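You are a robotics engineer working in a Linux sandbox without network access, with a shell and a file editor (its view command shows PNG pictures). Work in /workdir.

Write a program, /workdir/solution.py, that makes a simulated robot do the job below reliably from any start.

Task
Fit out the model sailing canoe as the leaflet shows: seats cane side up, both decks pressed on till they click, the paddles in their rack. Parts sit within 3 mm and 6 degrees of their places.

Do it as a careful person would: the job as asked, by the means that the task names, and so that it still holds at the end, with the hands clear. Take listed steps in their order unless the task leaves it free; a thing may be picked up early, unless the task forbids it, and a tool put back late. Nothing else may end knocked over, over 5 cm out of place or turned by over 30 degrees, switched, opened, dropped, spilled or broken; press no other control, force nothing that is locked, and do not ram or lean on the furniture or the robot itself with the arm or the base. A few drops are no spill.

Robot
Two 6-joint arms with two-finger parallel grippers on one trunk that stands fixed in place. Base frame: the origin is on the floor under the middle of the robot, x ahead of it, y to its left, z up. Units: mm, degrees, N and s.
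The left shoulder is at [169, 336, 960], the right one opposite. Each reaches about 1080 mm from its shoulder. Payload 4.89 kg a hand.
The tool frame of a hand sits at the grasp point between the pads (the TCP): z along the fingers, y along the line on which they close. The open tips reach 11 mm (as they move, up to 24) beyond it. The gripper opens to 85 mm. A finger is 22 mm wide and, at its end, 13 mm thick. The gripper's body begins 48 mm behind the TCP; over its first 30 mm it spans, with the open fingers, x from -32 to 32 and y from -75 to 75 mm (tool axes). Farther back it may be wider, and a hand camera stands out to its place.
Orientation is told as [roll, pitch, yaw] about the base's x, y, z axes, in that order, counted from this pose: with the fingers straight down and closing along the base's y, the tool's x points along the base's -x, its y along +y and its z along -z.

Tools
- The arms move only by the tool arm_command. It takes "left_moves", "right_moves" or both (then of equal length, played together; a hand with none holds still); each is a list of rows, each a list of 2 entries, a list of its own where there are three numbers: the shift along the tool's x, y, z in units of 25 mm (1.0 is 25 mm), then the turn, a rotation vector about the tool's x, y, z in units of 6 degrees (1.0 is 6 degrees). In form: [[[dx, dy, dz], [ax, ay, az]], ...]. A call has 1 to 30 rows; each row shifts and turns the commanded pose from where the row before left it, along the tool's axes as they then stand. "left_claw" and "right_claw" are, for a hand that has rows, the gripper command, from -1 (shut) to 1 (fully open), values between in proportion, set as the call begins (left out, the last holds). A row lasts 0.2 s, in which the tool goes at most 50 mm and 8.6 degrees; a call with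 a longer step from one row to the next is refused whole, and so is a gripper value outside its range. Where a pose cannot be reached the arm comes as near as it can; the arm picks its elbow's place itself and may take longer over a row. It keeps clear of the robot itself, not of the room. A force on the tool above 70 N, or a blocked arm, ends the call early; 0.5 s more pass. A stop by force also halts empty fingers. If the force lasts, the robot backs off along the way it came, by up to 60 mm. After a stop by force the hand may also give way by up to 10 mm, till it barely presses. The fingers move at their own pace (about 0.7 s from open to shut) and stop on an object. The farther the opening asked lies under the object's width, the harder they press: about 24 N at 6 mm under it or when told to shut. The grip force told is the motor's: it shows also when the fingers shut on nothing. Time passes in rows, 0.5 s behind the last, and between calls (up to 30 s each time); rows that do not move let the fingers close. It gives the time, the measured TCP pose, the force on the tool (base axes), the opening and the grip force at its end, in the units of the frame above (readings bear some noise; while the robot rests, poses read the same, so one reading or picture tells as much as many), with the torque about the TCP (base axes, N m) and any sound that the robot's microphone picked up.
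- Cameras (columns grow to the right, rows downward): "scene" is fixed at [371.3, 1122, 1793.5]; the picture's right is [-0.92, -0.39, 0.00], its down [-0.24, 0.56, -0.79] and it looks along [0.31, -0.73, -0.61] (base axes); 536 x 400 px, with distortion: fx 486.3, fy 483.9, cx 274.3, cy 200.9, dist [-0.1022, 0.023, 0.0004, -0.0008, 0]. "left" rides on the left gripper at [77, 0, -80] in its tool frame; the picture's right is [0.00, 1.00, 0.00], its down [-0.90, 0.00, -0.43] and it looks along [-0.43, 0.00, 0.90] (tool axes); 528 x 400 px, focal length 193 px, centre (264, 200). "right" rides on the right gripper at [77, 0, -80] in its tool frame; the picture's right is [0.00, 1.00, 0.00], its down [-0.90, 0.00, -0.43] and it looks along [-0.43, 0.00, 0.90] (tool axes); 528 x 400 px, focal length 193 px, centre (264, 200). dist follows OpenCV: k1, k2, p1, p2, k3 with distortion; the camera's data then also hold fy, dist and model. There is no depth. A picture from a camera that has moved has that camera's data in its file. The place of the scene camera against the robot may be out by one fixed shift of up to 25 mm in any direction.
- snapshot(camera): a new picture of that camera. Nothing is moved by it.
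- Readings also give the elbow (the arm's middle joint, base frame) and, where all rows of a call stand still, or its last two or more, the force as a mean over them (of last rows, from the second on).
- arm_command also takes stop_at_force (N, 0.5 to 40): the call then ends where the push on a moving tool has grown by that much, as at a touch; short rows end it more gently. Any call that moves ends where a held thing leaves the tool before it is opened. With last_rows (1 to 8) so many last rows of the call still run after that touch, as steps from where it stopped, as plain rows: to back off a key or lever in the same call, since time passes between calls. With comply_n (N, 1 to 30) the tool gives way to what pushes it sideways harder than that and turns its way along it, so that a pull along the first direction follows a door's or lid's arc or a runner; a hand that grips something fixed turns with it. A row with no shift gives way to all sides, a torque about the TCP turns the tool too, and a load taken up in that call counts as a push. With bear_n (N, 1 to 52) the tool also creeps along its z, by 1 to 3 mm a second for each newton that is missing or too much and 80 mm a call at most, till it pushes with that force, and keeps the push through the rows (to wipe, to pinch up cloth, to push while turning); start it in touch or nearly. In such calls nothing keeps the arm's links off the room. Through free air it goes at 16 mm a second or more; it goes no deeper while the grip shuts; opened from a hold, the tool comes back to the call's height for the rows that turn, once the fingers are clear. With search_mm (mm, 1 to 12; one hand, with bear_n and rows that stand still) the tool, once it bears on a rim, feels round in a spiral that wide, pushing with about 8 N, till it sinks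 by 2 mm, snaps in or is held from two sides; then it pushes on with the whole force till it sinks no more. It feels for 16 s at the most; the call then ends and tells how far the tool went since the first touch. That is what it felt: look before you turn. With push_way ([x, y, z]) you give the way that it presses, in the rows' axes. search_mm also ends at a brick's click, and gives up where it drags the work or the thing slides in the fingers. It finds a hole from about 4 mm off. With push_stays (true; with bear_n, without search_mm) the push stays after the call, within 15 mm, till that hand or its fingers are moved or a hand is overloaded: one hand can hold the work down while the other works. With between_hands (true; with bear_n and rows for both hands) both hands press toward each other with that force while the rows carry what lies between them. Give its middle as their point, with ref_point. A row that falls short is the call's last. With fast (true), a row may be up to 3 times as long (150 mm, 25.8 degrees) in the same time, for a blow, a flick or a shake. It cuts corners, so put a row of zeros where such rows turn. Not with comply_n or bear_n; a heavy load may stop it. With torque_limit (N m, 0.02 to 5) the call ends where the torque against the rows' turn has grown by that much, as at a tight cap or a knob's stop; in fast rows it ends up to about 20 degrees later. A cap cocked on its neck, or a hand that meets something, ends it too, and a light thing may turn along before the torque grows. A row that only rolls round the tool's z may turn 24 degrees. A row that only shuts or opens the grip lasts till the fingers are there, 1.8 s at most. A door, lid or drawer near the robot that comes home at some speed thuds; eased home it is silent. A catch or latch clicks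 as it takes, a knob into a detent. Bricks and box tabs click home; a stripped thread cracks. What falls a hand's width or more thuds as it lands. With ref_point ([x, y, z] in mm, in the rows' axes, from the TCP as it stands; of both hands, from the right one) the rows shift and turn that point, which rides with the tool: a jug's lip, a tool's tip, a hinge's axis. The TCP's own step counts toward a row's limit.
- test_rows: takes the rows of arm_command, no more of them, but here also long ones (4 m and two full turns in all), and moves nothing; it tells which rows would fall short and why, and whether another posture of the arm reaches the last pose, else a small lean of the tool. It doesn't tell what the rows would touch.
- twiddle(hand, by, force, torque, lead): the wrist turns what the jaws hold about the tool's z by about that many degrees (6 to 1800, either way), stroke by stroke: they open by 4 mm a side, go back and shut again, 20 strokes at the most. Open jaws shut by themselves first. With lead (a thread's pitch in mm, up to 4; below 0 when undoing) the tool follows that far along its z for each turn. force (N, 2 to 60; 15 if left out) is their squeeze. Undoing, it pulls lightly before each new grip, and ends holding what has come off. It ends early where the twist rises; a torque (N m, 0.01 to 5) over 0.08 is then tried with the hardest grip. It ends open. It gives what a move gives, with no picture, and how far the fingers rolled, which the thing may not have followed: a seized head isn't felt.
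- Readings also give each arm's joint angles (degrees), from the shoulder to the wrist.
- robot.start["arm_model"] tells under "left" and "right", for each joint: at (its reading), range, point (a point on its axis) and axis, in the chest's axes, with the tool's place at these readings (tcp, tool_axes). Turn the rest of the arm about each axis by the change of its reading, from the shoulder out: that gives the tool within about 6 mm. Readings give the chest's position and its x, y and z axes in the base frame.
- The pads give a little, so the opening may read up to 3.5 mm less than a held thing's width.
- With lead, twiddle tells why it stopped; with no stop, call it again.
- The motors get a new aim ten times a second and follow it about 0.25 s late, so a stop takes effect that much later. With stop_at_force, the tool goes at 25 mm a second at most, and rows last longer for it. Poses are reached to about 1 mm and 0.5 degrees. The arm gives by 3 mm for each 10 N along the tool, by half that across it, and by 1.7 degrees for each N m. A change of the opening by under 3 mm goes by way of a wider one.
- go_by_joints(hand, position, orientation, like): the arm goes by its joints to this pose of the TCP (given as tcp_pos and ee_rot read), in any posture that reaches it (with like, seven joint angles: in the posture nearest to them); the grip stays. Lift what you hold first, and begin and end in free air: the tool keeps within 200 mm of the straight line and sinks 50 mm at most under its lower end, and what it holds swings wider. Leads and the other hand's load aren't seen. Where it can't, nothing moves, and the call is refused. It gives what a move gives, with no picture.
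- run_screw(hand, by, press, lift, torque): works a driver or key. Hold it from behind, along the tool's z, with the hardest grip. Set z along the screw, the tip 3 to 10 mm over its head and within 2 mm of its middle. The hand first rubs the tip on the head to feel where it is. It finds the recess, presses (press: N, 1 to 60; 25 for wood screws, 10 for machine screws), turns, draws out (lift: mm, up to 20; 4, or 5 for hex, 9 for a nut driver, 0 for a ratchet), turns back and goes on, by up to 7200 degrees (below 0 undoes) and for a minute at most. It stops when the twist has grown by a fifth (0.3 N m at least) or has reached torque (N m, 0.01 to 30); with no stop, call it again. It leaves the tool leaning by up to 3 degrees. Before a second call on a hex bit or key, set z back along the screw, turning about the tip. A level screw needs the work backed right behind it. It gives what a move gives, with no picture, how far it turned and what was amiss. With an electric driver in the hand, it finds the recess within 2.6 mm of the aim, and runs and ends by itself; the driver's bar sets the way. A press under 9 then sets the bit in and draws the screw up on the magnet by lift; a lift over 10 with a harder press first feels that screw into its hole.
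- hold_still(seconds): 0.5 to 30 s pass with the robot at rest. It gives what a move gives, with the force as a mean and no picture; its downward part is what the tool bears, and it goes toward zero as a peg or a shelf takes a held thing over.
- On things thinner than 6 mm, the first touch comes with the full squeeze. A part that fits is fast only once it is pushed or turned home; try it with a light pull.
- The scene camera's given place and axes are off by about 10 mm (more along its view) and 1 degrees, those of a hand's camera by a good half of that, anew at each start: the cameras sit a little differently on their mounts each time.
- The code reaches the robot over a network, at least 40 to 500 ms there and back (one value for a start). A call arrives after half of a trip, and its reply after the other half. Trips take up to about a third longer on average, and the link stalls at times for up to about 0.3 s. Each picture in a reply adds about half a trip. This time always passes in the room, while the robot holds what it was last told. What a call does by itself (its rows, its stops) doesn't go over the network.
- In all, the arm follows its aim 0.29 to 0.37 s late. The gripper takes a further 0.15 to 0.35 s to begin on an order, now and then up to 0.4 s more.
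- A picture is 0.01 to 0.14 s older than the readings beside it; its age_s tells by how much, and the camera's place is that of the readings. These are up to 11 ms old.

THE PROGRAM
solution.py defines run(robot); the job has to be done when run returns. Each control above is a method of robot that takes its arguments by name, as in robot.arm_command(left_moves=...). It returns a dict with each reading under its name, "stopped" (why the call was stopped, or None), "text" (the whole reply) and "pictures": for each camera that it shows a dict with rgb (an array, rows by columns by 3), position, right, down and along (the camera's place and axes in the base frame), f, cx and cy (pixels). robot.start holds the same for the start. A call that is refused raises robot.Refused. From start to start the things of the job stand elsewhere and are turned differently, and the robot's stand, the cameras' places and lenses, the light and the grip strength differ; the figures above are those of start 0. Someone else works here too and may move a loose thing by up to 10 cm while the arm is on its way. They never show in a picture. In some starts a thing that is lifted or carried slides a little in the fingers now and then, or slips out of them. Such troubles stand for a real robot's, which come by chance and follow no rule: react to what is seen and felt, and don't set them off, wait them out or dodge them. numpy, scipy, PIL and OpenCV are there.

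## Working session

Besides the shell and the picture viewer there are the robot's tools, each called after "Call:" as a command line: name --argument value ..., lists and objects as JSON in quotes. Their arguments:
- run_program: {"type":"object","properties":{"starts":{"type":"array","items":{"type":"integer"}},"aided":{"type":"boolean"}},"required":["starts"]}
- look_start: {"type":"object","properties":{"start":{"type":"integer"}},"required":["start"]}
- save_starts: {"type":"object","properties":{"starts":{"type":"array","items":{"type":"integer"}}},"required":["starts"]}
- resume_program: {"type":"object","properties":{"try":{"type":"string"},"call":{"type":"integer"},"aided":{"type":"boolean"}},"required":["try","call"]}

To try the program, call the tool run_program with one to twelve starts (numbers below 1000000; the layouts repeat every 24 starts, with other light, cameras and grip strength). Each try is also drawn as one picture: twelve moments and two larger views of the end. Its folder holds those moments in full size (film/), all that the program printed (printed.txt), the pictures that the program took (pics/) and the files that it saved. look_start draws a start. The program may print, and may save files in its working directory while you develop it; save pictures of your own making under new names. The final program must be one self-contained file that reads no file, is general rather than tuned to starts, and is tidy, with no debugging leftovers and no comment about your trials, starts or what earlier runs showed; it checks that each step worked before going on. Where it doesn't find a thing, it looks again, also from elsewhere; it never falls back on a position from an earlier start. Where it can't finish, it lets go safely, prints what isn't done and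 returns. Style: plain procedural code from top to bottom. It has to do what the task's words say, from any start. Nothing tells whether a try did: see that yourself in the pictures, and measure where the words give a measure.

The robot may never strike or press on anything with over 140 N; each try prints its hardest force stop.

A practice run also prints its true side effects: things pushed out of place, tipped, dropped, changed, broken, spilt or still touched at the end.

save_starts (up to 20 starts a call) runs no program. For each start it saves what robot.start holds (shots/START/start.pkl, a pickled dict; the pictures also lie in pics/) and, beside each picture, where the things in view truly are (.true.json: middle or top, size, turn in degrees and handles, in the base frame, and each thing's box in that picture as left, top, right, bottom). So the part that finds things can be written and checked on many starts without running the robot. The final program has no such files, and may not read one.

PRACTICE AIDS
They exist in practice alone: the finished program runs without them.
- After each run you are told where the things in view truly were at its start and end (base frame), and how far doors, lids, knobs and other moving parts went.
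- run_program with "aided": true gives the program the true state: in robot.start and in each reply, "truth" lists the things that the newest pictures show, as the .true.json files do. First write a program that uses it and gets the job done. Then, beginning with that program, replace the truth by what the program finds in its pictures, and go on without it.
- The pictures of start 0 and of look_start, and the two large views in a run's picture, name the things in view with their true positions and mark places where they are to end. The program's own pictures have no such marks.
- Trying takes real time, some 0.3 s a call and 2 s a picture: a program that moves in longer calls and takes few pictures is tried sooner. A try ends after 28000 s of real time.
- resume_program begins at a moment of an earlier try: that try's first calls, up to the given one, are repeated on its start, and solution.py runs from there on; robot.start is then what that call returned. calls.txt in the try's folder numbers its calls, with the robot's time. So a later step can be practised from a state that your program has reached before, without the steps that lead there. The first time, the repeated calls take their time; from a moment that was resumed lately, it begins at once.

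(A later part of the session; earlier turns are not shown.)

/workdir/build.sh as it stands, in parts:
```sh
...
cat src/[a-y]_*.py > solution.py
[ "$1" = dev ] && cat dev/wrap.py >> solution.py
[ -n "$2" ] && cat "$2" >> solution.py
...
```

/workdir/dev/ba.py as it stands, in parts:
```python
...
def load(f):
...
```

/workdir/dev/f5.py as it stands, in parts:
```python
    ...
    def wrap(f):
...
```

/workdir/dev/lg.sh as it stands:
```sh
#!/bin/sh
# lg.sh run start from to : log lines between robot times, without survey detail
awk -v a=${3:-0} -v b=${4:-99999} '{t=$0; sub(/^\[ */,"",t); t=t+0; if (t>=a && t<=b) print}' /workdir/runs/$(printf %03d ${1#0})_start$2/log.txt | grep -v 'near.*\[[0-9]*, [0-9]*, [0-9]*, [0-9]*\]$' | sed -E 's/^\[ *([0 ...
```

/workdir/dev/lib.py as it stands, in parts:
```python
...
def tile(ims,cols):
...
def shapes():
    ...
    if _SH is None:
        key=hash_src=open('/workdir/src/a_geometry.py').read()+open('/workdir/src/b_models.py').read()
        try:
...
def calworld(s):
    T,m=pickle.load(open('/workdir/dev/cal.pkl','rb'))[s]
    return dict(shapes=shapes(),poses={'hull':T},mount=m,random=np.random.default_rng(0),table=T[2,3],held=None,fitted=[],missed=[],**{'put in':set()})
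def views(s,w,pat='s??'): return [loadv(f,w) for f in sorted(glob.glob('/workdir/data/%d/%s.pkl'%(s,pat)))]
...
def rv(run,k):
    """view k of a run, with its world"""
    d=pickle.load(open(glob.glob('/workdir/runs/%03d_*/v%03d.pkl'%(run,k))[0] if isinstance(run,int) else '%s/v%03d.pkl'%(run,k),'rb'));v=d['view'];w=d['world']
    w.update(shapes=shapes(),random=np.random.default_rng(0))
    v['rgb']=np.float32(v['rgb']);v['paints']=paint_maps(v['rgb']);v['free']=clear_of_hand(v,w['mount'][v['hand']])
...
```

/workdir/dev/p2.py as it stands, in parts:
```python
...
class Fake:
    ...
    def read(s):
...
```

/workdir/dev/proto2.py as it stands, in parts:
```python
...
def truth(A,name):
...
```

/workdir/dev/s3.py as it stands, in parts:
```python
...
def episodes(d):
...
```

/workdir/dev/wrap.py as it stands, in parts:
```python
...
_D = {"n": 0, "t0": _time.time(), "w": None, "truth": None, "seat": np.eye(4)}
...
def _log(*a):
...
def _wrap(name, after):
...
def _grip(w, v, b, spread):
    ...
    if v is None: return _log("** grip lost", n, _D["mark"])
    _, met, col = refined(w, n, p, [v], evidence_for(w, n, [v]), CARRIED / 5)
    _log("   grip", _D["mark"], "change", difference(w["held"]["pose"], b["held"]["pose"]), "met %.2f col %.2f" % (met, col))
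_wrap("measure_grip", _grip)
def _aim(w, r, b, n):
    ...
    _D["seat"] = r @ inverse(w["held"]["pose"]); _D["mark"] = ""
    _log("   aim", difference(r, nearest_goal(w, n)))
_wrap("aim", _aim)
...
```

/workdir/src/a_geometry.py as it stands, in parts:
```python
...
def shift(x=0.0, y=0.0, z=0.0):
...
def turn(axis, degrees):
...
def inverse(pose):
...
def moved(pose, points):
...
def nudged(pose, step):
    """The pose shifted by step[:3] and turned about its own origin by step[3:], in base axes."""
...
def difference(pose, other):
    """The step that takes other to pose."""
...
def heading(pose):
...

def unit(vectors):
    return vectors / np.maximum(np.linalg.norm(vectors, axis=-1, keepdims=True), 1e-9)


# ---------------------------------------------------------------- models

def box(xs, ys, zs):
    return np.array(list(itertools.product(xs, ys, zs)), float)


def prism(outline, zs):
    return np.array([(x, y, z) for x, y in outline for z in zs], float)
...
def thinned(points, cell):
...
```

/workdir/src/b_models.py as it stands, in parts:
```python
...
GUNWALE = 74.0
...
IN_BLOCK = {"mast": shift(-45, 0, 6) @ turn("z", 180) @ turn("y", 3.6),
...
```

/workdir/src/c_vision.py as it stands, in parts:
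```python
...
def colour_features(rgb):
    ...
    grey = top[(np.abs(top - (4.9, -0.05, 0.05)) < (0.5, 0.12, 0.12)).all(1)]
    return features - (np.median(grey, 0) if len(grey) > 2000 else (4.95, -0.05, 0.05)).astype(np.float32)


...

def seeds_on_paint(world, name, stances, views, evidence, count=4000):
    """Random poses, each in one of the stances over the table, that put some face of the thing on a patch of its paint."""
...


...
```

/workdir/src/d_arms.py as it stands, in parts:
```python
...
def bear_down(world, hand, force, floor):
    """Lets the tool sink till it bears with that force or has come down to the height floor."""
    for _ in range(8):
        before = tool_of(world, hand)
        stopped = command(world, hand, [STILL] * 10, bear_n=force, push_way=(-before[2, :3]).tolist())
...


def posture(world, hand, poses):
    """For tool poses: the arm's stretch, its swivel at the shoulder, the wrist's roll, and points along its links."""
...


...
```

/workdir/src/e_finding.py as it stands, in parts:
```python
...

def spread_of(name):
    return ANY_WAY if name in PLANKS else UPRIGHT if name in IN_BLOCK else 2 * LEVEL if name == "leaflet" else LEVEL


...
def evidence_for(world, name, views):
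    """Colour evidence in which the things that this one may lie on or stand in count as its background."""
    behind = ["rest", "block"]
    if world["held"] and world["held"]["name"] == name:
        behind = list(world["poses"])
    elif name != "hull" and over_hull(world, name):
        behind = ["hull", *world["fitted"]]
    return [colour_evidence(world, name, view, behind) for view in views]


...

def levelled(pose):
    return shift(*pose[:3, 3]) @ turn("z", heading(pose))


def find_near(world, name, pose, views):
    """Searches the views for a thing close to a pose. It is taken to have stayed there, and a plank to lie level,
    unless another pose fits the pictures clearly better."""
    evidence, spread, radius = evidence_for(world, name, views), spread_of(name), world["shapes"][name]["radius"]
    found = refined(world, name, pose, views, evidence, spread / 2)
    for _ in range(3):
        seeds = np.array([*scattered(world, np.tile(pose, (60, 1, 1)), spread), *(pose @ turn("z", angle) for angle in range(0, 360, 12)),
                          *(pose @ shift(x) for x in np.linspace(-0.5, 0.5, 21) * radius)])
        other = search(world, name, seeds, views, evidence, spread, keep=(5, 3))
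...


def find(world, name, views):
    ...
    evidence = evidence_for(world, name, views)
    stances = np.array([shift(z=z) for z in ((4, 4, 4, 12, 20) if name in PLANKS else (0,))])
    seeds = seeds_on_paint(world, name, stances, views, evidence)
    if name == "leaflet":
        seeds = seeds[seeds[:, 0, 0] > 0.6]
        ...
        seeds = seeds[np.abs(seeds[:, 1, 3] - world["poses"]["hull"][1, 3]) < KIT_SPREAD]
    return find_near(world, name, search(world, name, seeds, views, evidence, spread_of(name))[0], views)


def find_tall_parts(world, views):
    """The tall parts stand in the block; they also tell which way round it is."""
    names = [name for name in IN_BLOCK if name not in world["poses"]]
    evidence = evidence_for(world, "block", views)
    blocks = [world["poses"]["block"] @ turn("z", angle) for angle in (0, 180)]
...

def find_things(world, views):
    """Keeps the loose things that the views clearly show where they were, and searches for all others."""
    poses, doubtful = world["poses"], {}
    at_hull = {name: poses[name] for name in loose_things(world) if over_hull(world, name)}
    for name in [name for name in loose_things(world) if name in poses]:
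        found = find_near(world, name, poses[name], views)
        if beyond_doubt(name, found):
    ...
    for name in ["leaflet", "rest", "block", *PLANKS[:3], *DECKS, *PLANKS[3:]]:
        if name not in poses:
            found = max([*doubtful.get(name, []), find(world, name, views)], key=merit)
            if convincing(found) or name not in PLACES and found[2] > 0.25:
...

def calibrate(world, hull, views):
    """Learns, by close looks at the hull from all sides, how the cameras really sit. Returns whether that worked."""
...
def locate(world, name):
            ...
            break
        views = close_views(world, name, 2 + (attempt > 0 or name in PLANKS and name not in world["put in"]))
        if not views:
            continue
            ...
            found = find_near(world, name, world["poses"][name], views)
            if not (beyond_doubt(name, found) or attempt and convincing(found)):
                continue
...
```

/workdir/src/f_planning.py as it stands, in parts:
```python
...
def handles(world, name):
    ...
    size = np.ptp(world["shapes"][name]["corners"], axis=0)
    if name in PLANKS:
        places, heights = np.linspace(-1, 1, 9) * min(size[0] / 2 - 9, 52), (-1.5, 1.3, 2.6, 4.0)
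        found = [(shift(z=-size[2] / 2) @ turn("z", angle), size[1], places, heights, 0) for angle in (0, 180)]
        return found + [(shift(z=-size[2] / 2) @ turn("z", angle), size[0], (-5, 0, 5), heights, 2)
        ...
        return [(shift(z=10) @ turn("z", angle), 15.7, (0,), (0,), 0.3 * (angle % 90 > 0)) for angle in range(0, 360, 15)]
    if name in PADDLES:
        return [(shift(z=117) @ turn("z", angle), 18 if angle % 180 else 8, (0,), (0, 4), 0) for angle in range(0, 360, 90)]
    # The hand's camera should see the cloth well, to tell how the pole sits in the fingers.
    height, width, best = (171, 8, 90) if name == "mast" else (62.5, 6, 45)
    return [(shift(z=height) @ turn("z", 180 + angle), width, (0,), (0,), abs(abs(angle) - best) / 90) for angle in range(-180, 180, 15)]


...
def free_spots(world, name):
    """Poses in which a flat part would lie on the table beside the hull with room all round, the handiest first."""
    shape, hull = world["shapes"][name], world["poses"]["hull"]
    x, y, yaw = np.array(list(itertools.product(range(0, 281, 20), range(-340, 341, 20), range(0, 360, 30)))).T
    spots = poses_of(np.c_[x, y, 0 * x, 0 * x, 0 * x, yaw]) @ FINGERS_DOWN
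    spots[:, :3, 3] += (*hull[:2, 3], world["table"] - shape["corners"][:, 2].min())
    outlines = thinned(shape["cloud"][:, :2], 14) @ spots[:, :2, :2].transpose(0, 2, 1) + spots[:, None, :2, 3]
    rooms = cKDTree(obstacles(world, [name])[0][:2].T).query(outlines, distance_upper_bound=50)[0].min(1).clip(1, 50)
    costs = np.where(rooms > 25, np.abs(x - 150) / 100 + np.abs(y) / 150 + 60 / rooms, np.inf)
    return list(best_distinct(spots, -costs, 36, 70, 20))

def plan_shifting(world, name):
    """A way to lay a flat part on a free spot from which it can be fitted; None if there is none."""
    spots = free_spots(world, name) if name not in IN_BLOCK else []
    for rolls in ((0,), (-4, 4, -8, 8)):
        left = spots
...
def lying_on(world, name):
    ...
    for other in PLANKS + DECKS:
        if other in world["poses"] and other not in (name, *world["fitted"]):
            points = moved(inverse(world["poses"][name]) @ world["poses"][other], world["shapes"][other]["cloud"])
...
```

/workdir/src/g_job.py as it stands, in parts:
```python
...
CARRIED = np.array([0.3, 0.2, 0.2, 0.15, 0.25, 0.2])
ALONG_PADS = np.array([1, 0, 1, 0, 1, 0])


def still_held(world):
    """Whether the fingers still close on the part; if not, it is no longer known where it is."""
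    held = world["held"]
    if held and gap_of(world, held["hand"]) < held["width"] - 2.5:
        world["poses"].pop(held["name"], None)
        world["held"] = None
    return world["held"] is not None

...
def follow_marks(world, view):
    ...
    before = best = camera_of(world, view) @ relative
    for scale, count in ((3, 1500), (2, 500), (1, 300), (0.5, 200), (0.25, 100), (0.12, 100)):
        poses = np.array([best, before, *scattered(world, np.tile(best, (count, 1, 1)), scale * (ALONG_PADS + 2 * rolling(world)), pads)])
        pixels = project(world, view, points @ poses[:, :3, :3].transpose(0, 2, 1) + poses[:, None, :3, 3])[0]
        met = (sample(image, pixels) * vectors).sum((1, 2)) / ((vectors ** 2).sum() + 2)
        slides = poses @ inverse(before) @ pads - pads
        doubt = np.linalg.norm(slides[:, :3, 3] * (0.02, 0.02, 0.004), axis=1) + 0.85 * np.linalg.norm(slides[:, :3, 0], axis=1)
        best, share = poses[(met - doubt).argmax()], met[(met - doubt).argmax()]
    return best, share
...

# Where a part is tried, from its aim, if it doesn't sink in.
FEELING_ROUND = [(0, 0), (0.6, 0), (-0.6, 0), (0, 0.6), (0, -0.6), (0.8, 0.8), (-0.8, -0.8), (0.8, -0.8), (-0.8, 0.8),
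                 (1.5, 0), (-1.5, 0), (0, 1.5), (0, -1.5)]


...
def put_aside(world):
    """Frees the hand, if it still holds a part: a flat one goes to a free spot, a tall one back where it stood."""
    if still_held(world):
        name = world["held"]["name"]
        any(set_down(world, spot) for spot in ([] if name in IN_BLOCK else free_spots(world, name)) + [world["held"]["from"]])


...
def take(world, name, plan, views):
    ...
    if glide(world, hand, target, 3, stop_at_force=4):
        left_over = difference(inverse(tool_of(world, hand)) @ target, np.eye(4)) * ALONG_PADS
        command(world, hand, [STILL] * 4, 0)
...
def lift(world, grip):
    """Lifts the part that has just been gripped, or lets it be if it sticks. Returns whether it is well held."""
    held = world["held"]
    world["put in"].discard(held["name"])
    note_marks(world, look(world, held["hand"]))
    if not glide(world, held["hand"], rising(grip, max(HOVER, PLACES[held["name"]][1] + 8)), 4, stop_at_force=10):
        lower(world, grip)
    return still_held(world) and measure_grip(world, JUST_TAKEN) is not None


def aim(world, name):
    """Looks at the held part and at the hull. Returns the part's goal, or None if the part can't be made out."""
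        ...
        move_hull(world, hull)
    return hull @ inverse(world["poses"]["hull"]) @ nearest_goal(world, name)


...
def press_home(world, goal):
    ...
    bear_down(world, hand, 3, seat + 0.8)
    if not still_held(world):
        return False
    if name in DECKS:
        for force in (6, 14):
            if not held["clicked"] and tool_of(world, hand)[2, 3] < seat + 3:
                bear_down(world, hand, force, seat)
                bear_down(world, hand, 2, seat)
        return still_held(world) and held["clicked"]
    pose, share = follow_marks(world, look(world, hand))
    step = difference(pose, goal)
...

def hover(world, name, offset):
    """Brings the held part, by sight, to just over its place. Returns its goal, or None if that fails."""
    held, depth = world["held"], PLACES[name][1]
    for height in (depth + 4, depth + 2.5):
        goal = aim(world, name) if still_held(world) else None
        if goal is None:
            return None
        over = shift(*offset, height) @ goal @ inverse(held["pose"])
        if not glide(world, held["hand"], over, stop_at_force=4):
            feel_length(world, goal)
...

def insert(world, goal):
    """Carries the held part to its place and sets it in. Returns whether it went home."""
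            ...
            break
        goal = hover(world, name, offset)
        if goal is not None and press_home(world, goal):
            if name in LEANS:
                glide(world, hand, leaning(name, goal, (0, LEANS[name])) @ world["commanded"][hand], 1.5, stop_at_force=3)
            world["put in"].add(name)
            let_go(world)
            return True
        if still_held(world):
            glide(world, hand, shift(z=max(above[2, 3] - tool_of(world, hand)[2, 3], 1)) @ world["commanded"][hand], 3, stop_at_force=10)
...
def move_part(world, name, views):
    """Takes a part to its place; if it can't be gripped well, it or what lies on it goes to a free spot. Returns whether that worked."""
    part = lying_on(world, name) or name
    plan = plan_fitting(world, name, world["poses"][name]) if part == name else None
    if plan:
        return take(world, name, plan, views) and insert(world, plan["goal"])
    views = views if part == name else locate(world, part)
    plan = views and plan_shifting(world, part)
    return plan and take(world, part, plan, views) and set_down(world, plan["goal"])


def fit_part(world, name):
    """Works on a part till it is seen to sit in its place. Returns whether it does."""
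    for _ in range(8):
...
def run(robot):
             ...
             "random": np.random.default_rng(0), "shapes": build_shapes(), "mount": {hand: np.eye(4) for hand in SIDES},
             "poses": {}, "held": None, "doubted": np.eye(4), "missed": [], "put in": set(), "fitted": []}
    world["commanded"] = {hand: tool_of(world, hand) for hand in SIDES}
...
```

View /tmp/a.png

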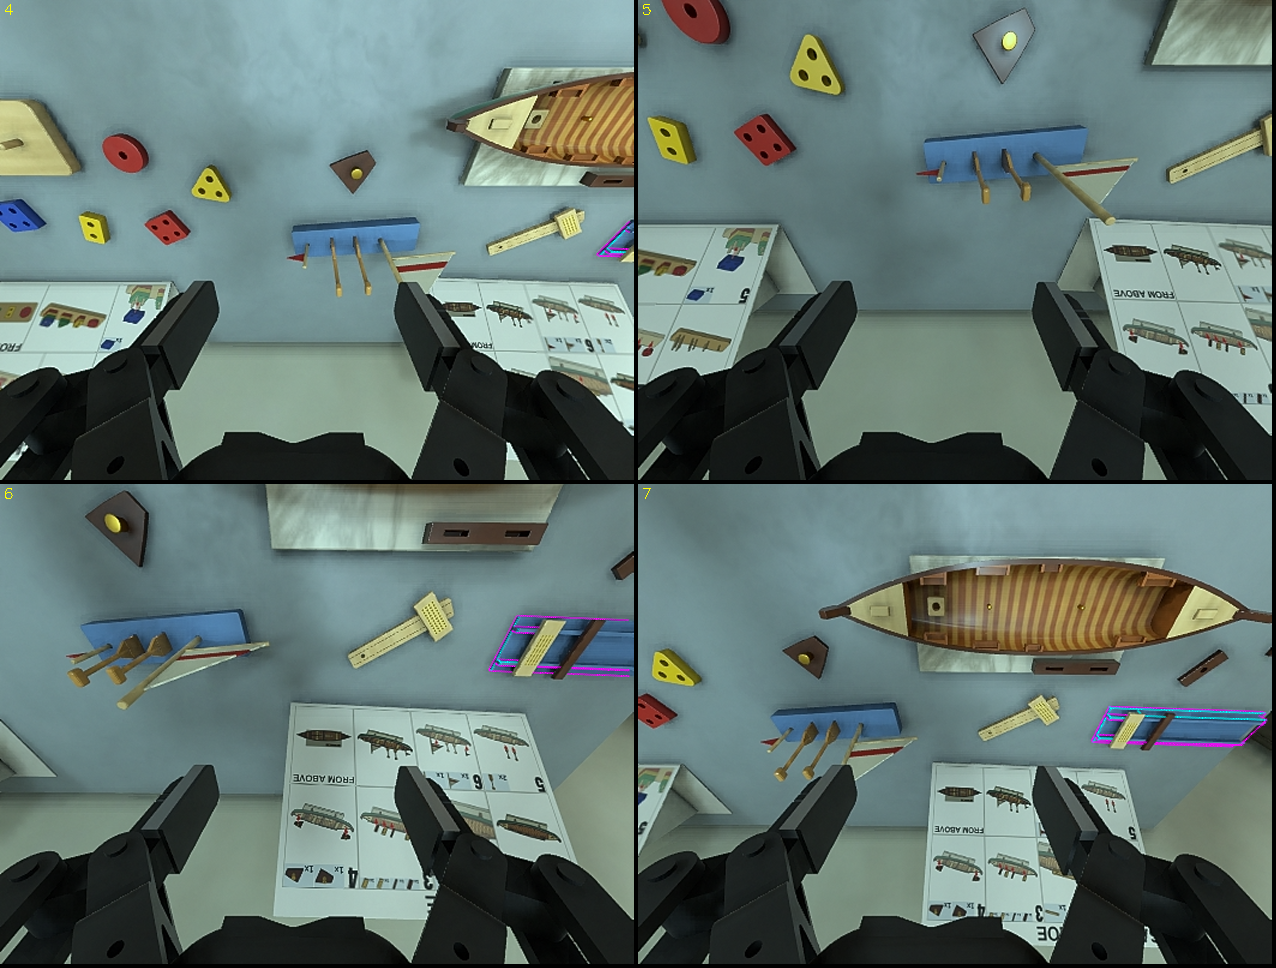

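```bash
cd /workdir; W=190 dev/lg.sh 21 64 90 400 | grep -v ' aim \| grip '; echo; W=190 dev/lg.sh 21 51 520 560; echo; for s in 48 50 60 62 65 71; do W=190 dev/lg.sh 21 $s | grep -E 'plan (aft|fore)|seated (aft|fore)' | head -4| sed -E 's/\(\[.*\]\), .to.,//' | cut -c1-130; done
```

```text
91 p16] hull True (([698.3, -40.2, 740.5]), (0.05)) [([-0.3, -2.1, -0.7, 0.4, -0.4, -0.4]), ([-4.5, -2.1, -9.3, 0.3, -0.1, -0.1])]
91 p16] survey: missing []
141 p19] near floor board [932.2 -43.3 744.7] hd -78 tilt 0 moved 0.2/0.3 met 0.77 col 0.86 [16, 17, 18]
156 p21] near bow deck [901.4 24.8 741. ] hd 23 tilt 1 moved 17.7/1.0 met 0.42 col 0.07 [19, 20]
194 p29] hull True (([698.3, -40.2, 740.5]), (0.05)) [([-0.3, -2.1, -0.7, 0.4, -0.4, -0.4]), ([-4.5, -2.1, -9.3, 0.3, -0.1, -0.1])]
194 p29] survey: missing []
241 p32] near bow deck [ 698.7 -378.5 740.5] hd -22 tilt 0 moved 0.3/0.1 met 0.80 col 0.76 [29, 30, 31]
241 p32] plan bow deck ('right', 'cost 0.1 w 16 open 28', ([ 698.6, -378.3, 774.7, -0.4, -0.1, 157.9]), 'to', ([ 698.5, -217.2, 848.7, 0. , -0. , 90. ]))
241 p32] plan bow deck ('right', 'cost 0.0 w 16 open 28', ([ 698.6, -378.3, 774.7, -0.4, -0.1, 67.9]), 'to', ([ 858.3, -100.2, 774.5, 0. , -0. , -90. ]))
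258 p35] take bow deck gap 15.6
273 p35] ! right ['stop_at_force'] ['stopped in row 14 (right hand): the force on the tool changed by as much as was asked; the commanded pose now '] gap 15.6 [858.6, -99.3, 773.7]
278 p35] set down [ 858.3 -100.2 740.3]
294 p38] near floor board [932.1 -43.6 745.1] hd -78 tilt 0 moved 0.4/0.6 met 0.84 col 0.89 [35, 36, 37]
294 p38] plan floor board ('left', 'cost 6.8 w 26 open 38', ([930.7, -36.8, 770.3, -35.4, -7.2, -78.4]), 'to', ([698.3, -33.3, 809.7, -36. , -0. , -90. ]))
324 p41] take floor board gap 26.1
354 p43] bear 3 off [ 0.1 -0.3 -0. 0.1 0.1 -0. ] F [0.06, -0.06, -0.19]

525 p80] grip share 0.89/460 change [ 0.2 -1. -0.4 -0.2 0.4 -0.7] met 0.79 col 0.54
525 p80] take long seat gap 25.8
530 p81] grip share 0.81/464 change [ 0.1 0.5 0.5 -0. -0.1 0.1] met 0.65 col 0.02
530 p81] aim [ 0.1 0.4 -0.1 0. 0. 0. ]
533 p82] grip share 0.84/495 change [-0.1 -0.3 -0.3 0. 0. 0. ] met 0.74 col 0.17
533 p82] aim [-0.1 0.2 -0.1 0. 0. 0. ]
549 p82] ! left [] ['stopped in row 3 (left hand): the held thing left the tool; the commanded pose is now the measured one'] gap 0.1 [721.7, -97.0, 848.7]
549 p82] ** DROPPED long seat [721.7 -97. 848.7]
549 p82] ** insert failed

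648 p97] plan aft paddle ('right', 'cost 1.6 w 8 open 20',  ([829.9, 117.2, 905.1, 24. , -0. , 89.9]))
712 p105] seated aft paddle [ 0.3 0. -0.3 0. -2.4 -0.6] met 0.72 col 0.59 [103, 104]
736 p107] plan fore paddle ('right', 'cost 1.1 w 18 open 30',  ([827.6, 57.7, 904.4, -0. , -12. , -0.1]))
790 p115] seated fore paddle [ 0.4 0. -0.3 0. -3.6 0.8] met 0.78 col 0.59 [113, 114]
979 p125] plan aft paddle ('right', 'cost 0.0 w 8 open 20',  ([779.9, -28.2, 902.7, -0. , 0. , 89.9]))
1051 p133] seated aft paddle [-0.2 0. 0.5 -0.1 0.7 -1.9] met 0.68 col 0.70 [131, 132]
1069 p135] plan fore paddle ('right', 'cost 0.2 w 18 open 30',  ([777.7, -92.2, 904.3, -0. , -12. , -0.1]))
1130 p143] seated fore paddle [-0. -0. -1.1 -0.3 -0.1 -1.1] met 0.70 col 0.62 [141, 142]
635 p91] plan aft paddle ('right', 'cost 0.1 w 8 open 20',  ([780. , 22.1, 902.2, 0. , 0. , 90. ]))
690 p99] seated aft paddle [ 0.3 -0. -0.2 -0.2 -2.1 1.1] met 0.76 col 0.64 [97, 98]
706 p101] plan fore paddle ('right', 'cost 0.2 w 18 open 30',  ([780. , -41.9, 902. , 0. , 0. , 0. ]))
781 p112] plan fore paddle ('right', 'cost 0.1 w 18 open 30',  ([780. , -41.9, 902. , 0. , 0. , 0. ]))
858 p110] plan aft paddle ('right', 'cost 0.2 w 18 open 30',  ([777.9, 71.9, 904.3, -0. , -12. , 0. ]))
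938 p118] seated aft paddle [ 0.4 -0. -0.2 0. -3.4 1. ] met 0.68 col 0.69 [116, 117]
965 p120] plan fore paddle ('right', 'cost 0.1 w 18 open 30',  ([780. , 7.9, 902.6, -0. , -0. , 0. ]))
1037 p128] seated fore paddle [-0.2 -0. -0.3 -0.5 1.5 -1.1] met 0.65 col 0.67 [126, 127]
860 p125] plan aft paddle ('right', 'cost 0.8 w 18 open 30',  ([775.7, 171.7, 904.6, -0. , -24. , -0.1]))
917 p133] seated aft paddle [-0.3 -0. 0.1 -0.1 2. -1. ] met 0.74 col 0.55 [131, 132]
933 p135] plan fore paddle ('right', 'cost 0.2 w 18 open 30',  ([777.9, 107.7, 903.9, -0. , -12. , -0.1]))
994 p143] seated fore paddle [-0.2 0. 0.2 0.1 1.1 -1. ] met 0.68 col 0.56 [141, 142]
785 p111] plan aft paddle ('right', 'cost 0.2 w 18 open 30',  ([777.5, 71.7, 904. , -0. , -12. , -0.1]))
850 p119] seated aft paddle [ 0.4 -0. -0.9 -0. -3.4 -0. ] met 0.83 col 0.58 [117, 118]
874 p121] plan fore paddle ('right', 'cost 0.2 w 18 open 30',  ([777.4, 7.7, 904. , -0. , -12. , -0.1]))
930 p129] seated fore paddle [ 0.2 -0. -0.7 0. -1.7 0.5] met 0.75 col 0.48 [127, 128]
```

```bash
cd /workdir/dev; export OMP_NUM_THREADS=1 OPENBLAS_NUM_THREADS=1; cat s3.py | head -20; cat > t7.py <<'E'
# share gained by each slide that the tracker reports
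from lib import *
from s3 import episodes
from multiprocessing import Pool
shapes()
def one(d):
    o=[]
    for ks in episodes(d):
        for a,k in zip(ks,ks[1:]):
            w,v=rv(d,k)
            if not w['held'] or 'marks' not in w['held']: continue
            pts,vec,rel=w['held']['marks'];before=camera_of(w,v)@rel;p,s=follow_marks(w,v);pads=pads_of(v)
            s0=(sample(contours(v),project(w,v,moved(before,pts))[0])*vec).sum()/((vec**2).sum()+2)
            D=difference(p@inverse(before)@pads,pads)
            if np.abs(D).max()>0.45: o.append('%s %d %s n%d %.2f gain %.2f %s'%(d[-11:],k,w['held']['name'],len(pts),s,s-s0,D.round(1)))
    return '\n'.join(o)
with Pool(2) as p:
    for r in p.imap(one,[d for a in sys.argv[1:] for d in sorted(glob.glob('/workdir/runs/'+a))]):
        if r: print(r,flush=True)
E
python3 t7.py '021_*' 020_start28 020_start33 020_start37
```

```text
from lib import *
def episodes(d):
    E=[];last=None
    for f in sorted(glob.glob(d+'/v*.pkl')):
        D=pickle.load(open(f,'rb'));H=D['world']['held'];k=int(f[-7:-4])
        if not H: last=None;continue
        key=(H['name'],H['from'].tobytes())
        if key!=last: E.append([])
        E[-1].append(k);last=key
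    return E
if __name__=='__main__':
  for d in sorted(glob.glob('/workdir/runs/%03d_start*'%int(sys.argv[1]))):
    print(d[-8:])
    for ks in episodes(d):
        w0,v=rv(d,ks[0]);H=w0['held'];n=H['name'];o=[];G=H['pose']
        for i,k in enumerate(ks):
            w,v=rv(d,k);w['poses'][n]=v['tool']@G;pads=v['tool']@shift(z=finger_tip(v['gap'])-5)
            m0=fit_edges(w,n,v['tool']@G,[v],CARRIED/30,pads,(2,))[1]
            p,m=fit_edges(w,n,v['tool']@G,[v],JUST_TAKEN,pads,(4,3,2,2))
            dd=difference(inverse(v['tool'])@p,G)
021_start48 112 fore paddle n386 0.88 gain 0.01 [-0.  -0.   0.1 -0.  -0.6 -0. ]
021_start48 131 pennant n192 0.79 gain 0.03 [ 0.   0.   0.1 -0.5  0.   1.2]
021_start50 128 aft paddle n311 0.74 gain 0.11 [ 0.  -0.5 -3.  -0.5 -0.  -0. ]
021_start50 147 mast n480 0.85 gain 0.02 [-0.1 -0.  -0.1 -0.   0.6 -0. ]
021_start60 114 fore paddle n52 0.80 gain 0.02 [-0.   0.1 -0.4  1.   0.3  0. ]
021_start60 127 mast n480 0.24 gain 0.18 [ -1.6  -0.  -10.5  -0.    2.2   1.1]
021_start60 129 mast n480 0.04 gain 0.01 [ 0.   0.   0.9 -0.   0.   0. ]
021_start60 130 mast n480 0.21 gain 0.02 [-0.1 -0.  -1.2  0.   0.2  0.3]
021_start60 136 mast n480 0.04 gain 0.03 [ 0.3 -0.4 -3.6 -0.1  0.1  0.1]
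021_start60 143 mast n480 -0.10 gain 0.01 [ 0.1  0.2 -1.2 -0.1 -0.1  0. ]
021_start60 144 mast n480 -0.08 gain 0.02 [ 0.  -0.4  2.  -0.  -0.   0.1]
021_start60 145 mast n480 0.04 gain 0.01 [ 0.1  0.2 -1.2  0.   0.   0. ]
021_start60 146 mast n480 0.04 gain 0.06 [ 0.3  0.8 -5.9 -0.  -0.  -0.1]
021_start60 147 mast n480 0.75 gain 0.02 [ 0.1 -0.1 -1.2 -0.1  0.1  0. ]
021_start60 150 mast n480 0.75 gain 0.03 [ 0.1 -0.  -0.7 -0.1  0.1  0.5]
021_start60 151 mast n480 0.85 gain 0.06 [ 0.4 -0.  -0.5  0.   0.1  1. ]
021_start62 46 short seat n453 0.69 gain 0.38 [-0.3 -0.  -0.5 -0.   0.  -0. ]
021_start62 68 long seat n454 0.71 gain 0.48 [-0.2  0.  -1.4  0.   0.1  0. ]
021_start62 122 fore paddle n47 0.87 gain 0.02 [-0.   0.   0.   0.8  0.2 -0. ]
021_start65 158 pennant n325 0.72 gain 0.04 [-0.  -0.1  0.5 -2.2  0.6 -0.5]
021_start65 167 pennant n296 0.84 gain 0.02 [ 0.   0.1 -0.   0.8 -0.2 -0.1]
021_start65 168 pennant n333 0.85 gain 0.02 [-0.  -0.1 -0.1 -0.8  0.2  0.1]
021_start65 171 pennant n280 0.83 gain 0.06 [ 0.  -0.   0.5 -2.3  0.6  0.1]
021_start71 47 short seat n465 0.52 gain 0.02 [-0.3  0.   1.5 -0.  -0.  -0. ]
021_start71 86 mast thwart n389 0.75 gain 0.31 [-0.  -0.  -2.1 -0.   1.1 -0. ]
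021_start71 124 fore paddle n382 0.71 gain 0.04 [-0.3 -0.  -1.5 -0.  -0.   0. ]
021_start71 133 mast n483 0.78 gain 0.28 [ 0.1 -0.1 -1.6  0.4  1.9  2.6]
020_start28 94 aft paddle n416 0.73 gain 0.17 [-0.2  0.  -3.7  0.  -0.  -0. ]
020_start28 132 pennant n359 0.60 gain 0.08 [ 0.   0.   0.2  3.  -0.1 -0.2]
020_start28 135 pennant n381 0.72 gain 0.02 [ 0.   0.   0.2  1.   0.  -0. ]
020_start33 94 aft paddle n381 0.76 gain 0.03 [-0.1 -0.  -0.6 -0.  -0.   0. ]
020_start33 96 aft paddle n395 0.82 gain 0.03 [ 0.   0.   0.1 -0.  -1.   0. ]
020_start33 126 pennant n399 0.69 gain 0.07 [ 0.   0.   0.3  2.6 -1.5 -0. ]
020_start33 132 pennant n407 0.71 gain 0.05 [ 0.   0.   0.1  1.8 -1.   0. ]
020_start33 147 pennant n456 0.89 gain 0.06 [-0.  -0.   0.2  1.1 -0.6 -0. ]
020_start33 156 pennant n414 0.64 gain 0.07 [ 0.   0.  -0.   3.1 -1.8  0.7]
020_start33 159 pennant n422 0.74 gain 0.07 [ 0.2  0.3  0.6  0.4 -0.2 -0.2]
020_start33 178 pennant n357 0.67 gain 0.06 [ 0.   0.  -0.   2.1 -0.6 -0.4]
```

```bash
cd /workdir && mkdir -p old && cp -r src old/src_021 && python3 - <<'E'
def sub(f,a,b):
    s=open(f).read(); assert s.count(a)==1,(f,a,s.count(a)); open(f,'w').write(s.replace(a,b))
a='src/a_geometry.py'
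sub(a,'''def unit(vectors):
    return vectors / np.maximum(np.linalg.norm(vectors, axis=-1, keepdims=True), 1e-9)
''','''def unit(vectors):
    return vectors / np.maximum(np.linalg.norm(vectors, axis=-1, keepdims=True), 1e-9)


def levelled(pose, point):
    """The pose tipped about one of its points till that axis of it which is most nearly upright is quite so."""
    axis = pose[:3, np.abs(pose[2, :3]).argmax()]
    way = np.cross(axis, (0, 0, np.sign(axis[2])))
    tip = unit(way) * np.degrees(np.arcsin(np.linalg.norm(way)))
    return nudged(pose @ shift(*point), np.r_[0, 0, 0, tip]) @ inverse(shift(*point))
''')
c='src/c_vision.py'
sub(c,'''    return features - (np.median(grey, 0) if len(grey) > 2000 else (4.95, -0.05, 0.05)).astype(np.float32)''',
'''    return features - np.float32(np.median(grey, 0) if len(grey) > 2000 else (4.95, -0.05, 0.05))''')
e='src/e_finding.py'
sub(e,'''def spread_of(name):
    return ANY_WAY if name in PLANKS else UPRIGHT if name in IN_BLOCK else 2 * LEVEL if name == "leaflet" else LEVEL
''','''def spread_of(world, name):
    if name in PLANKS or name in world["fallen"]:
        return ANY_WAY
    return UPRIGHT if name in IN_BLOCK else 2 * LEVEL if name == "leaflet" else LEVEL


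def stances_of(world, name):
    """Ways in which a thing may lie over the table, before it is turned about the upright."""
    if name not in world["fallen"]:
        return np.array([shift(z=z) for z in ((4, 4, 4, 12, 20) if name in PLANKS else (0,))])
    level = np.array([turn("x", angle) for angle in ((-90, 0, 90) if name in IN_BLOCK else (0, 0, 90 * (name in PLANKS)))] * 100)
    stances = np.vstack([level, scattered(world, level, np.array([0, 0, 0, 20, 20, 0]))])
    floors = world["random"].choice([0, 0, 17, 40, 60, GUNWALE], len(stances))
    stances[:, 2, 3] = floors - (stances[:, 2, :3] @ world["shapes"][name]["corners"].T).min(1)
    return stances
''')
sub(e,'''    behind = ["rest", "block"]
    if world["held"] and world["held"]["name"] == name:
        behind = list(world["poses"])
    elif name != "hull" and over_hull(world, name):
''','''    behind = ["rest", "block"] if name in PLACES else []
    if name in world["fallen"]:
        behind.append("hull")
    elif name in PLACES and over_hull(world, name):
''')
sub(e,'''def levelled(pose):
    return shift(*pose[:3, 3]) @ turn("z", heading(pose))


''','')
sub(e,'''    evidence, spread, radius = evidence_for(world, name, views), spread_of(name), world["shapes"][name]["radius"]
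''','''    evidence, spread, shape = evidence_for(world, name, views), spread_of(world, name), world["shapes"][name]
    length = np.eye(3)[2 if name in IN_BLOCK and name in world["fallen"] else 0] * shape["radius"]
''')
sub(e,"*(pose @ shift(x) for x in np.linspace(-0.5, 0.5, 21) * radius)])","*(pose @ shift(*share * length) for share in np.linspace(-0.5, 0.5, 21))])")
sub(e,'''    if name in PLANKS:
        seeds = np.array([shift(z=z) @ levelled(found[0]) for z in (-3, 0, 3)])
''','''    if spread is ANY_WAY:
        seeds = np.array([shift(z=z) @ levelled(found[0], shape["middle"]) for z in (-3, 0, 3)])
''')
sub(e,'''    stances = np.array([shift(z=z) for z in ((4, 4, 4, 12, 20) if name in PLANKS else (0,))])
    seeds = seeds_on_paint(world, name, stances, views, evidence)
''','''    seeds = seeds_on_paint(world, name, stances_of(world, name), views, evidence, 12000 if name in world["fallen"] else 4000)
''')
sub(e,"views, evidence, spread_of(name))[0], views)","views, evidence, spread_of(world, name))[0], views)")
sub(c,"def seeds_on_paint(world, name, stances, views, evidence, count=4000):","def seeds_on_paint(world, name, stances, views, evidence, count):")
sub(e,'''    names = [name for name in IN_BLOCK if name not in world["poses"]]
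''','''    names = [name for name in IN_BLOCK if name not in world["poses"] and name not in world["fallen"]]
''')
sub(e,'''    poses, doubtful = world["poses"], {}
''','''    poses, doubtful = world["poses"], {}
    for name in set(world["fallen"]) & set(loose_things(world)):
        poses.pop(name, None)
''')
sub(e,'''        if name not in poses:
            found = max([*doubtful''','''        if name not in poses and name not in world["fallen"]:
            found = max([*doubtful''')
sub(e,'''def calibrate(world, hull, views):''','''def find_fallen(world, name, views):
    """Searches for a part that has left the fingers, in the views and in closer ones of where that happened."""
    world["poses"][name] = world["fallen"][name]
    views = close_views(world, name, 3) + views
    del world["poses"][name]
    found = find(world, name, views)
    if convincing(found, 0.8):
        world["poses"][name] = found[0]


def calibrate(world, hull, views):''')
sub(e,'''            find_things(world, views)
            if all''','''            find_things(world, views)
            for name in [name for name in world["fallen"] if name not in world["poses"]]:
                find_fallen(world, name, views)
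            if all''')
sub(e,'''        views = close_views(world, name, 2 + (attempt > 0 or name in PLANKS and name not in world["put in"]))
''','''        fallen = name in world["fallen"]
        views = close_views(world, name, 2 + (attempt > 0 or fallen or name in PLANKS and name not in world["put in"]))
''')
sub(e,"or attempt and convincing(found)):","or (attempt or fallen) and convincing(found)):")

f='src/f_planning.py'
sub(f,'''    if name in PADDLES:
        return [(shift(z=117) @ turn("z", angle), 18 if angle % 180 else 8, (0,), (0, 4), 0) for angle in range(0, 360, 90)]
    # The hand's camera should see the cloth well, to tell how the pole sits in the fingers.
    height, width, best = (171, 8, 90) if name == "mast" else (62.5, 6, 45)
    return [(shift(z=height) @ turn("z", 180 + angle), width, (0,), (0,), abs(abs(angle) - best) / 90) for angle in range(-180, 180, 15)]
''','''    top, width, thickness = {"mast": (179, 8, 8), "pennant": (68, 6, 6)}.get(name, (125, 18, 8))
    found = [(shift(z=top) @ turn("x", side) @ shift(z=-thickness / 2) @ turn("z", angle), width, (-3, 0, 3), (1.3,), 1)
             for side in (-90, 90) for angle in (-90, 90) if name in world["fallen"]]
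    if name in PADDLES:
        return found + [(shift(z=117) @ turn("z", angle), across, (0,), (0, 4), cost)
                        for across, angles, cost in ((thickness, (0, 180), 0), (width, (90, 270), 2)) for angle in angles]
    # A pole is best held with its cloth to the side, where the hand's camera sees it and it hides nothing.
    return found + [(shift(z=171 if name == "mast" else 62.5) @ turn("z", angle), width, (0,), (0,), abs(np.cos(np.radians(angle))))
                    for angle in range(0, 360, 15)]
''')
sub(f,'''    """Poses in which a flat part would lie on the table beside the hull with room all round, the handiest first."""
    shape, hull = world["shapes"][name], world["poses"]["hull"]
''','''    """Poses in which a part would lie on the table beside the hull with room all round, the handiest first."""
    shape, hull = world["shapes"][name], world["poses"]["hull"]
    stance = turn("x", np.copysign(90, world["poses"][name][2, 1]) * (name in IN_BLOCK)) @ shift(*-shape["middle"])
''')
sub(f,'''world["table"] - shape["corners"][:, 2].min())
    outlines = thinned(shape["cloud"][:, :2], 14)''','''world["table"] - moved(stance, shape["corners"])[:, 2].min())
    outlines = thinned(moved(stance, shape["cloud"])[:, :2], 14)''')
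sub(f,"    return list(best_distinct(spots, -costs, 36, 70, 20))","    return [spot @ stance for spot in best_distinct(spots, -costs, 36, 70, 20)]")
sub(f,'''    """A way to lay a flat part on a free spot from which it can be fitted; None if there is none."""
    spots = free_spots(world, name) if name not in IN_BLOCK else []
''','''    """A way to lay a part on a free spot from which it can be fitted; None if there is none."""
    spots = free_spots(world, name)
''')
sub(f,'''        if other in world["poses"] and other not in (name, *world["fitted"]):''','''        if {name, other} <= set(world["poses"]) and other not in (name, *world["fitted"]):''')

g='src/g_job.py'
sub(g,'''    """Whether the fingers still close on the part; if not, it is no longer known where it is."""
    held = world["held"]
    if held and gap_of(world, held["hand"]) < held["width"] - 2.5:
        world["poses"].pop(held["name"], None)
        world["held"] = None
''','''    """Whether the fingers still close on the part; if not, it counts as fallen and the hand rises clear of it."""
    held = world["held"]
    if held and gap_of(world, held["hand"]) < held["width"] - 2.5:
        tool, world["held"] = tool_of(world, held["hand"]), None
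        world["fallen"][held["name"]] = tool @ held["pose"]
        world["poses"].pop(held["name"], None)
        go(world, held["hand"], shift(z=70) @ tool)
''')
sub(g,'''ALONG_PADS = np.array([1, 0, 1, 0, 1, 0])
''','''SLIDING = np.array([1, 0, 1, 0, 0, 0])
ALONG_PADS = np.array([1, 0, 1, 0, 1, 0])
''')
sub(g,'''    for scale, count in ((3, 1500), (2, 500), (1, 300), (0.5, 200), (0.25, 100), (0.12, 100)):
        poses = np.array([best, before, *scattered(world, np.tile(best, (count, 1, 1)), scale * (ALONG_PADS + 2 * rolling(world)), pads)])
''','''    swinging = ALONG_PADS + 2 * rolling(world)
    for ways, count in ((3 * SLIDING, 500), (3 * swinging, 1500), (2 * swinging, 500), (swinging, 300), (SLIDING / 2, 100),
                        (swinging / 2, 200), (swinging / 4, 100), (swinging / 8, 100)):
        poses = np.array([best, before, *scattered(world, np.tile(best, (count, 1, 1)), ways, pads)])
''')
sub(g,'''        doubt = np.linalg.norm(slides[:, :3, 3] * (0.02, 0.02, 0.004), axis=1) + 0.85 * np.linalg.norm(slides[:, :3, 0], axis=1)
''','''        doubt = (np.linalg.norm(slides[:, :3, 3] * (0.02, 0.02, 0.004), axis=1)
                 + np.minimum(3 * np.linalg.norm(slides[:, :3, 0], axis=1), 0.18))
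''')
sub(g,'''# Where a part is tried, from its aim, if it doesn't sink in.
FEELING_ROUND = [(0, 0), (0.6, 0), (-0.6, 0), (0, 0.6), (0, -0.6), (0.8, 0.8), (-0.8, -0.8), (0.8, -0.8), (-0.8, 0.8),
                 (1.5, 0), (-1.5, 0), (0, 1.5), (0, -1.5)]
''','''# Where a part is tried, from its aim, if it doesn't sink in: along the pads and across them.
FEELING_ROUND = [(0, 0)] + [(side * along, side * across) for along, across in
                            ((0.7, 0), (0, 0.6), (1.5, 0), (0.8, 0.8), (0.8, -0.8), (2.3, 0), (0, 1.4), (1.7, 0.9), (1.7, -0.9), (3.1, 0))
                            for side in (1, -1)]
HEAVIEST_PART = 0.7
''')
sub(g,'''    """Frees the hand, if it still holds a part: a flat one goes to a free spot, a tall one back where it stood."""
    if still_held(world):
        name = world["held"]["name"]
        any(set_down(world, spot) for spot in ([] if name in IN_BLOCK else free_spots(world, name)) + [world["held"]["from"]])
''','''    """Frees the hand, if it still holds a part: that goes to a free spot, or else back where it came from."""
    if still_held(world):
        any(set_down(world, spot) for spot in free_spots(world, world["held"]["name"]) + [world["held"]["from"]])
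''')
sub(g,'''        left_over = difference(''','''        if name in IN_BLOCK and lowest(target[None], plan["width"])[0] < world["table"] + 2.5:
            bear_down(world, hand, 2, target[2, 3] - 2)
        left_over = difference(''')
sub(g,'''    """Lifts the part that has just been gripped, or lets it be if it sticks. Returns whether it is well held."""
    held = world["held"]
    world["put in"].discard(held["name"])
    note_marks(world, look(world, held["hand"]))
    if not glide(world, held["hand"], rising(grip, max(HOVER, PLACES[held["name"]][1] + 8)), 4, stop_at_force=10):
        lower(world, grip)
    return still_held(world) and measure_grip(world, JUST_TAKEN) is not None
''','''    """Lifts the part that has just been gripped, or lets it be if it sticks or brings more along. Returns whether it is well held."""
    held = world["held"]
    hand, name, start = held["hand"], held["name"], held["from"]
    world["put in"].discard(name)
    note_marks(world, look(world, hand))
    if name in IN_BLOCK and start[2, 2] > 0.99:
        # A part that leans in its hole binds there.
        grip = levelled(start, (0, 0, 8)) @ inverse(start) @ grip
        glide(world, hand, grip, 1.5, stop_at_force=3)
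    free = still_held(world) and glide(world, hand, rising(grip, max(HOVER, PLACES[name][1] + 8)), 4, stop_at_force=10)
    if not free or weight_on(world, hand) > HEAVIEST_PART:
        lower(world, grip)
    return still_held(world) and measure_grip(world, JUST_TAKEN) is not None
''')
sub(g,'''def aim(world, name):''','''def aim(world, place):''')
sub(g,'''    return hull @ inverse(world["poses"]["hull"]) @ nearest_goal(world, name)
''','''    return hull @ place
''')
sub(g,'''def hover(world, name, offset):
    """Brings the held part, by sight, to just over its place. Returns its goal, or None if that fails."""
    held, depth = world["held"], PLACES[name][1]
    for height in (depth + 4, depth + 2.5):
        goal = aim(world, name) if still_held(world) else None
        if goal is None:
            return None
        over = shift(*offset, height) @ goal @ inverse(held["pose"])
''','''def hover(world, place, offset):
    """Brings the held part, by sight, to just over its place in the hull. Returns its goal, or None if that fails."""
    held = world["held"]
    depth, across = PLACES[held["name"]][1], tool_of(world, held["hand"])[:3, 1]
    for height in (depth + 4, depth + 2.5):
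        goal = aim(world, place) if still_held(world) else None
        if goal is None:
            return None
        over = shift(*offset @ np.array([np.cross(across, (0, 0, 1)), across])[:, :2], height) @ goal @ inverse(held["pose"])
''')
sub(g,"        goal = hover(world, name, offset)\n","        goal = hover(world, place, offset)\n")
sub(g,'''            world["put in"].add(name)
            let_go(world)
            return True
''','''            if not still_held(world):
                break
            world["put in"].add(name)
            world["fallen"].pop(name, None)
            let_go(world)
            if name in PADDLES:
                stand_upright(world, name, goal)
            return True
''')
sub(g,'''def insert(world, goal):''','''def stand_upright(world, name, goal):
    """A paddle tends to lean in its slot; fingers that are shut loosely round its handle let it settle upright."""
    plan = plan_fitting(world, name, goal)
    if plan and plan["width"] < 10 and travel(world, plan["hand"], rising(goal @ plan["grip"], HOVER), 28):
        hand, target = plan["hand"], goal @ plan["grip"]
        if glide(world, hand, target, 3, stop_at_force=2):
            settle(world, hand, target, (0, 0, 15))
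            for gap in (plan["width"] + 2.5, 28):
                command(world, hand, [STILL] * 8, gap)
        glide(world, hand, rising(target, HOVER), 4)


def insert(world, goal):''')
sub(g,'''    part = lying_on(world, name) or name
    plan = plan_fitting(world, name, world["poses"][name]) if part == name else None
    if plan:
        return take(world, name, plan, views) and insert(world, plan["goal"])
    views = views if part == name else locate(world, part)
    plan = views and plan_shifting(world, part)
''','''    part = lying_on(world, name) or name
    if part == name:
        plan = plan_fitting(world, name, world["poses"][name])
        if plan:
            return take(world, name, plan, views) and insert(world, plan["goal"])
    else:
        views = locate(world, part)
        if lying_on(world, name) != part:
            return True
    plan = views and plan_shifting(world, part)
''')
sub(g,"    for _ in range(8):\n        views = locate","    for _ in range(10):\n        views = locate")
sub(g,'''"missed": [], ''','''"missed": [], "fallen": {}, ''')
d='src/d_arms.py'
sub(d,'''def posture(world, hand, poses):''','''def weight_on(world, hand):
    command(world, hand, [STILL] * 10)
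    return -world["reading"][hand + "_mean force"][2]


def posture(world, hand, poses):''')
w='dev/wrap.py'
sub(w,'''    _, met, col = refined(w, n, p, [v], evidence_for(w, n, [v]), CARRIED / 5)
''','''    met = fit_edges(w, n, p, [v], CARRIED / 5, reaches=(2,))[1]
''')
sub(w,'''"met %.2f col %.2f" % (met, col))''','''"met %.2f" % met)''')
sub(w,'''    _log("   aim", difference(r, nearest_goal(w, n)))''','''    _log("   aim", difference(r, w["poses"]["hull"] @ n))''')
open(w,'a').write('''_wrap("weight_on", lambda w, r, b, h: _log("   weight %.2f" % r))
_wrap("find_fallen", lambda w, r, b, n, v: _log("** fallen", n, "found" if n in w["poses"] else "NOT FOUND", n in w["poses"] and (moved(w["poses"][n], w["shapes"][n]["middle"]), w["poses"][n][2, :3].round(2).tolist()), "truth", _D["truth"] and _D["truth"](n)))
_wrap("stand_upright", lambda w, r, b, n, g: _log("   stood upright"))
''')
E
sed -i 's/missed=\[\],/missed=[],fallen={},/' dev/lib.py; sed -i "s/w.update(shapes=shapes(),random=np.random.default_rng(0))/w.update(shapes=shapes(),random=np.random.default_rng(0));w.setdefault('fallen',{});w.setdefault('missed',[])/" dev/lib.py; ./build.sh dev; cd dev; export OMP_NUM_THREADS=1 OPENBLAS_NUM_THREADS=1; python3 t7.py 021_start48 021_start50 021_start62 021_start65 021_start71 020_start28 020_start33; python3 -c "
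import json;d=json.load(open('/workdir/shots/0/pics/000_left.true.json')) if 0 else None
import glob;print(glob.glob('/workdir/shots/0/*'),glob.glob('/workdir/shots/0/pics/*'))
import pickle;T=pickle.load(open('/workdir/data/0/truth.pk','rb'));print(T['mast'],T['short seat'])"; grep -n truth proto2.py | head -5
```

```text
1842 solution.py
021_start50 128 aft paddle n311 0.74 gain 0.11 [ 0.  -0.8 -3.   0.  -0.   0. ]
021_start62 46 short seat n453 0.69 gain 0.37 [-0.3 -0.  -0.6  0.   0.   0. ]
021_start62 68 long seat n454 0.71 gain 0.48 [-0.1  0.  -1.5 -0.  -0.   0. ]
021_start71 47 short seat n465 0.52 gain 0.02 [-0.3  0.   1.6  0.   0.  -0. ]
021_start71 86 mast thwart n389 0.72 gain 0.27 [ 0.4 -0.  -2.6 -0.  -0.  -0. ]
021_start71 124 fore paddle n382 0.70 gain 0.04 [-0.2 -0.  -1.5  0.   0.   0. ]
021_start71 133 mast n483 0.63 gain 0.14 [-0.8 -0.2 -5.3  0.  -0.  -0. ]
020_start28 94 aft paddle n416 0.73 gain 0.17 [-0.  0. -4.  0.  0. -0.]
020_start33 94 aft paddle n381 0.76 gain 0.03 [-0.1 -0.  -0.6 -0.  -0.  -0. ]
020_start33 147 pennant n456 0.86 gain 0.02 [ 0.3  0.5  0.3  0.  -0.  -0. ]
020_start33 159 pennant n422 0.73 gain 0.06 [ 0.5  0.8  0.   0.  -0.  -0. ]
['/workdir/shots/0/start.pkl', '/workdir/shots/0/pics'] ['/workdir/shots/0/pics/000_scene.png', '/workdir/shots/0/pics/000_left.json', '/workdir/shots/0/pics/000_left.png', '/workdir/shots/0/pics/000_scene.json', '/workdir/shots/0/pics/000_scene.true.json', '/workdir/shots/0/pics/000_right.true.json', '/workdir/shots/0/pics/000_right.png', '/workdir/shots/0/pics/000_left.true.json', '/workdir/shots/0/pics/000_right.json']
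17:def truth(A,name):
18:    t=A.r.snapshot(camera='scene')['truth']
19:    print('   truth',[(x['centre'],x['yaw'],x['tilt']) for x in t if x['name']==name])
40:    A.go(A.p,claw=claw(w+8),hold=3);A.go(A.p+[0,0,20],step=5);A.go(A.p+[0,0,60]);truth(A,name);snapA(A,name.replace(' ','')+'4')
58:    A.go(A.p,claw=claw(w+10),hold=3);A.go(A.p+[0,0,25],step=5);A.go(A.p+[0,0,40]);truth(A,name.strip('ab') if name[0]=='p' and name[1]=='a' else name);snapA(A,name+'4')Traceback (most recent call last):
  File "<string>", line 4, in <module>
    import pickle;T=pickle.load(open('/workdir/data/0/truth.pk','rb'));print(T['mast'],T['short seat'])
                                ~~~~^^^^^^^^^^^^^^^^^^^^^^^^^^^^^^^^^
FileNotFoundError: [Errno 2] No such file or directory: '/workdir/data/0/truth.pk'
```

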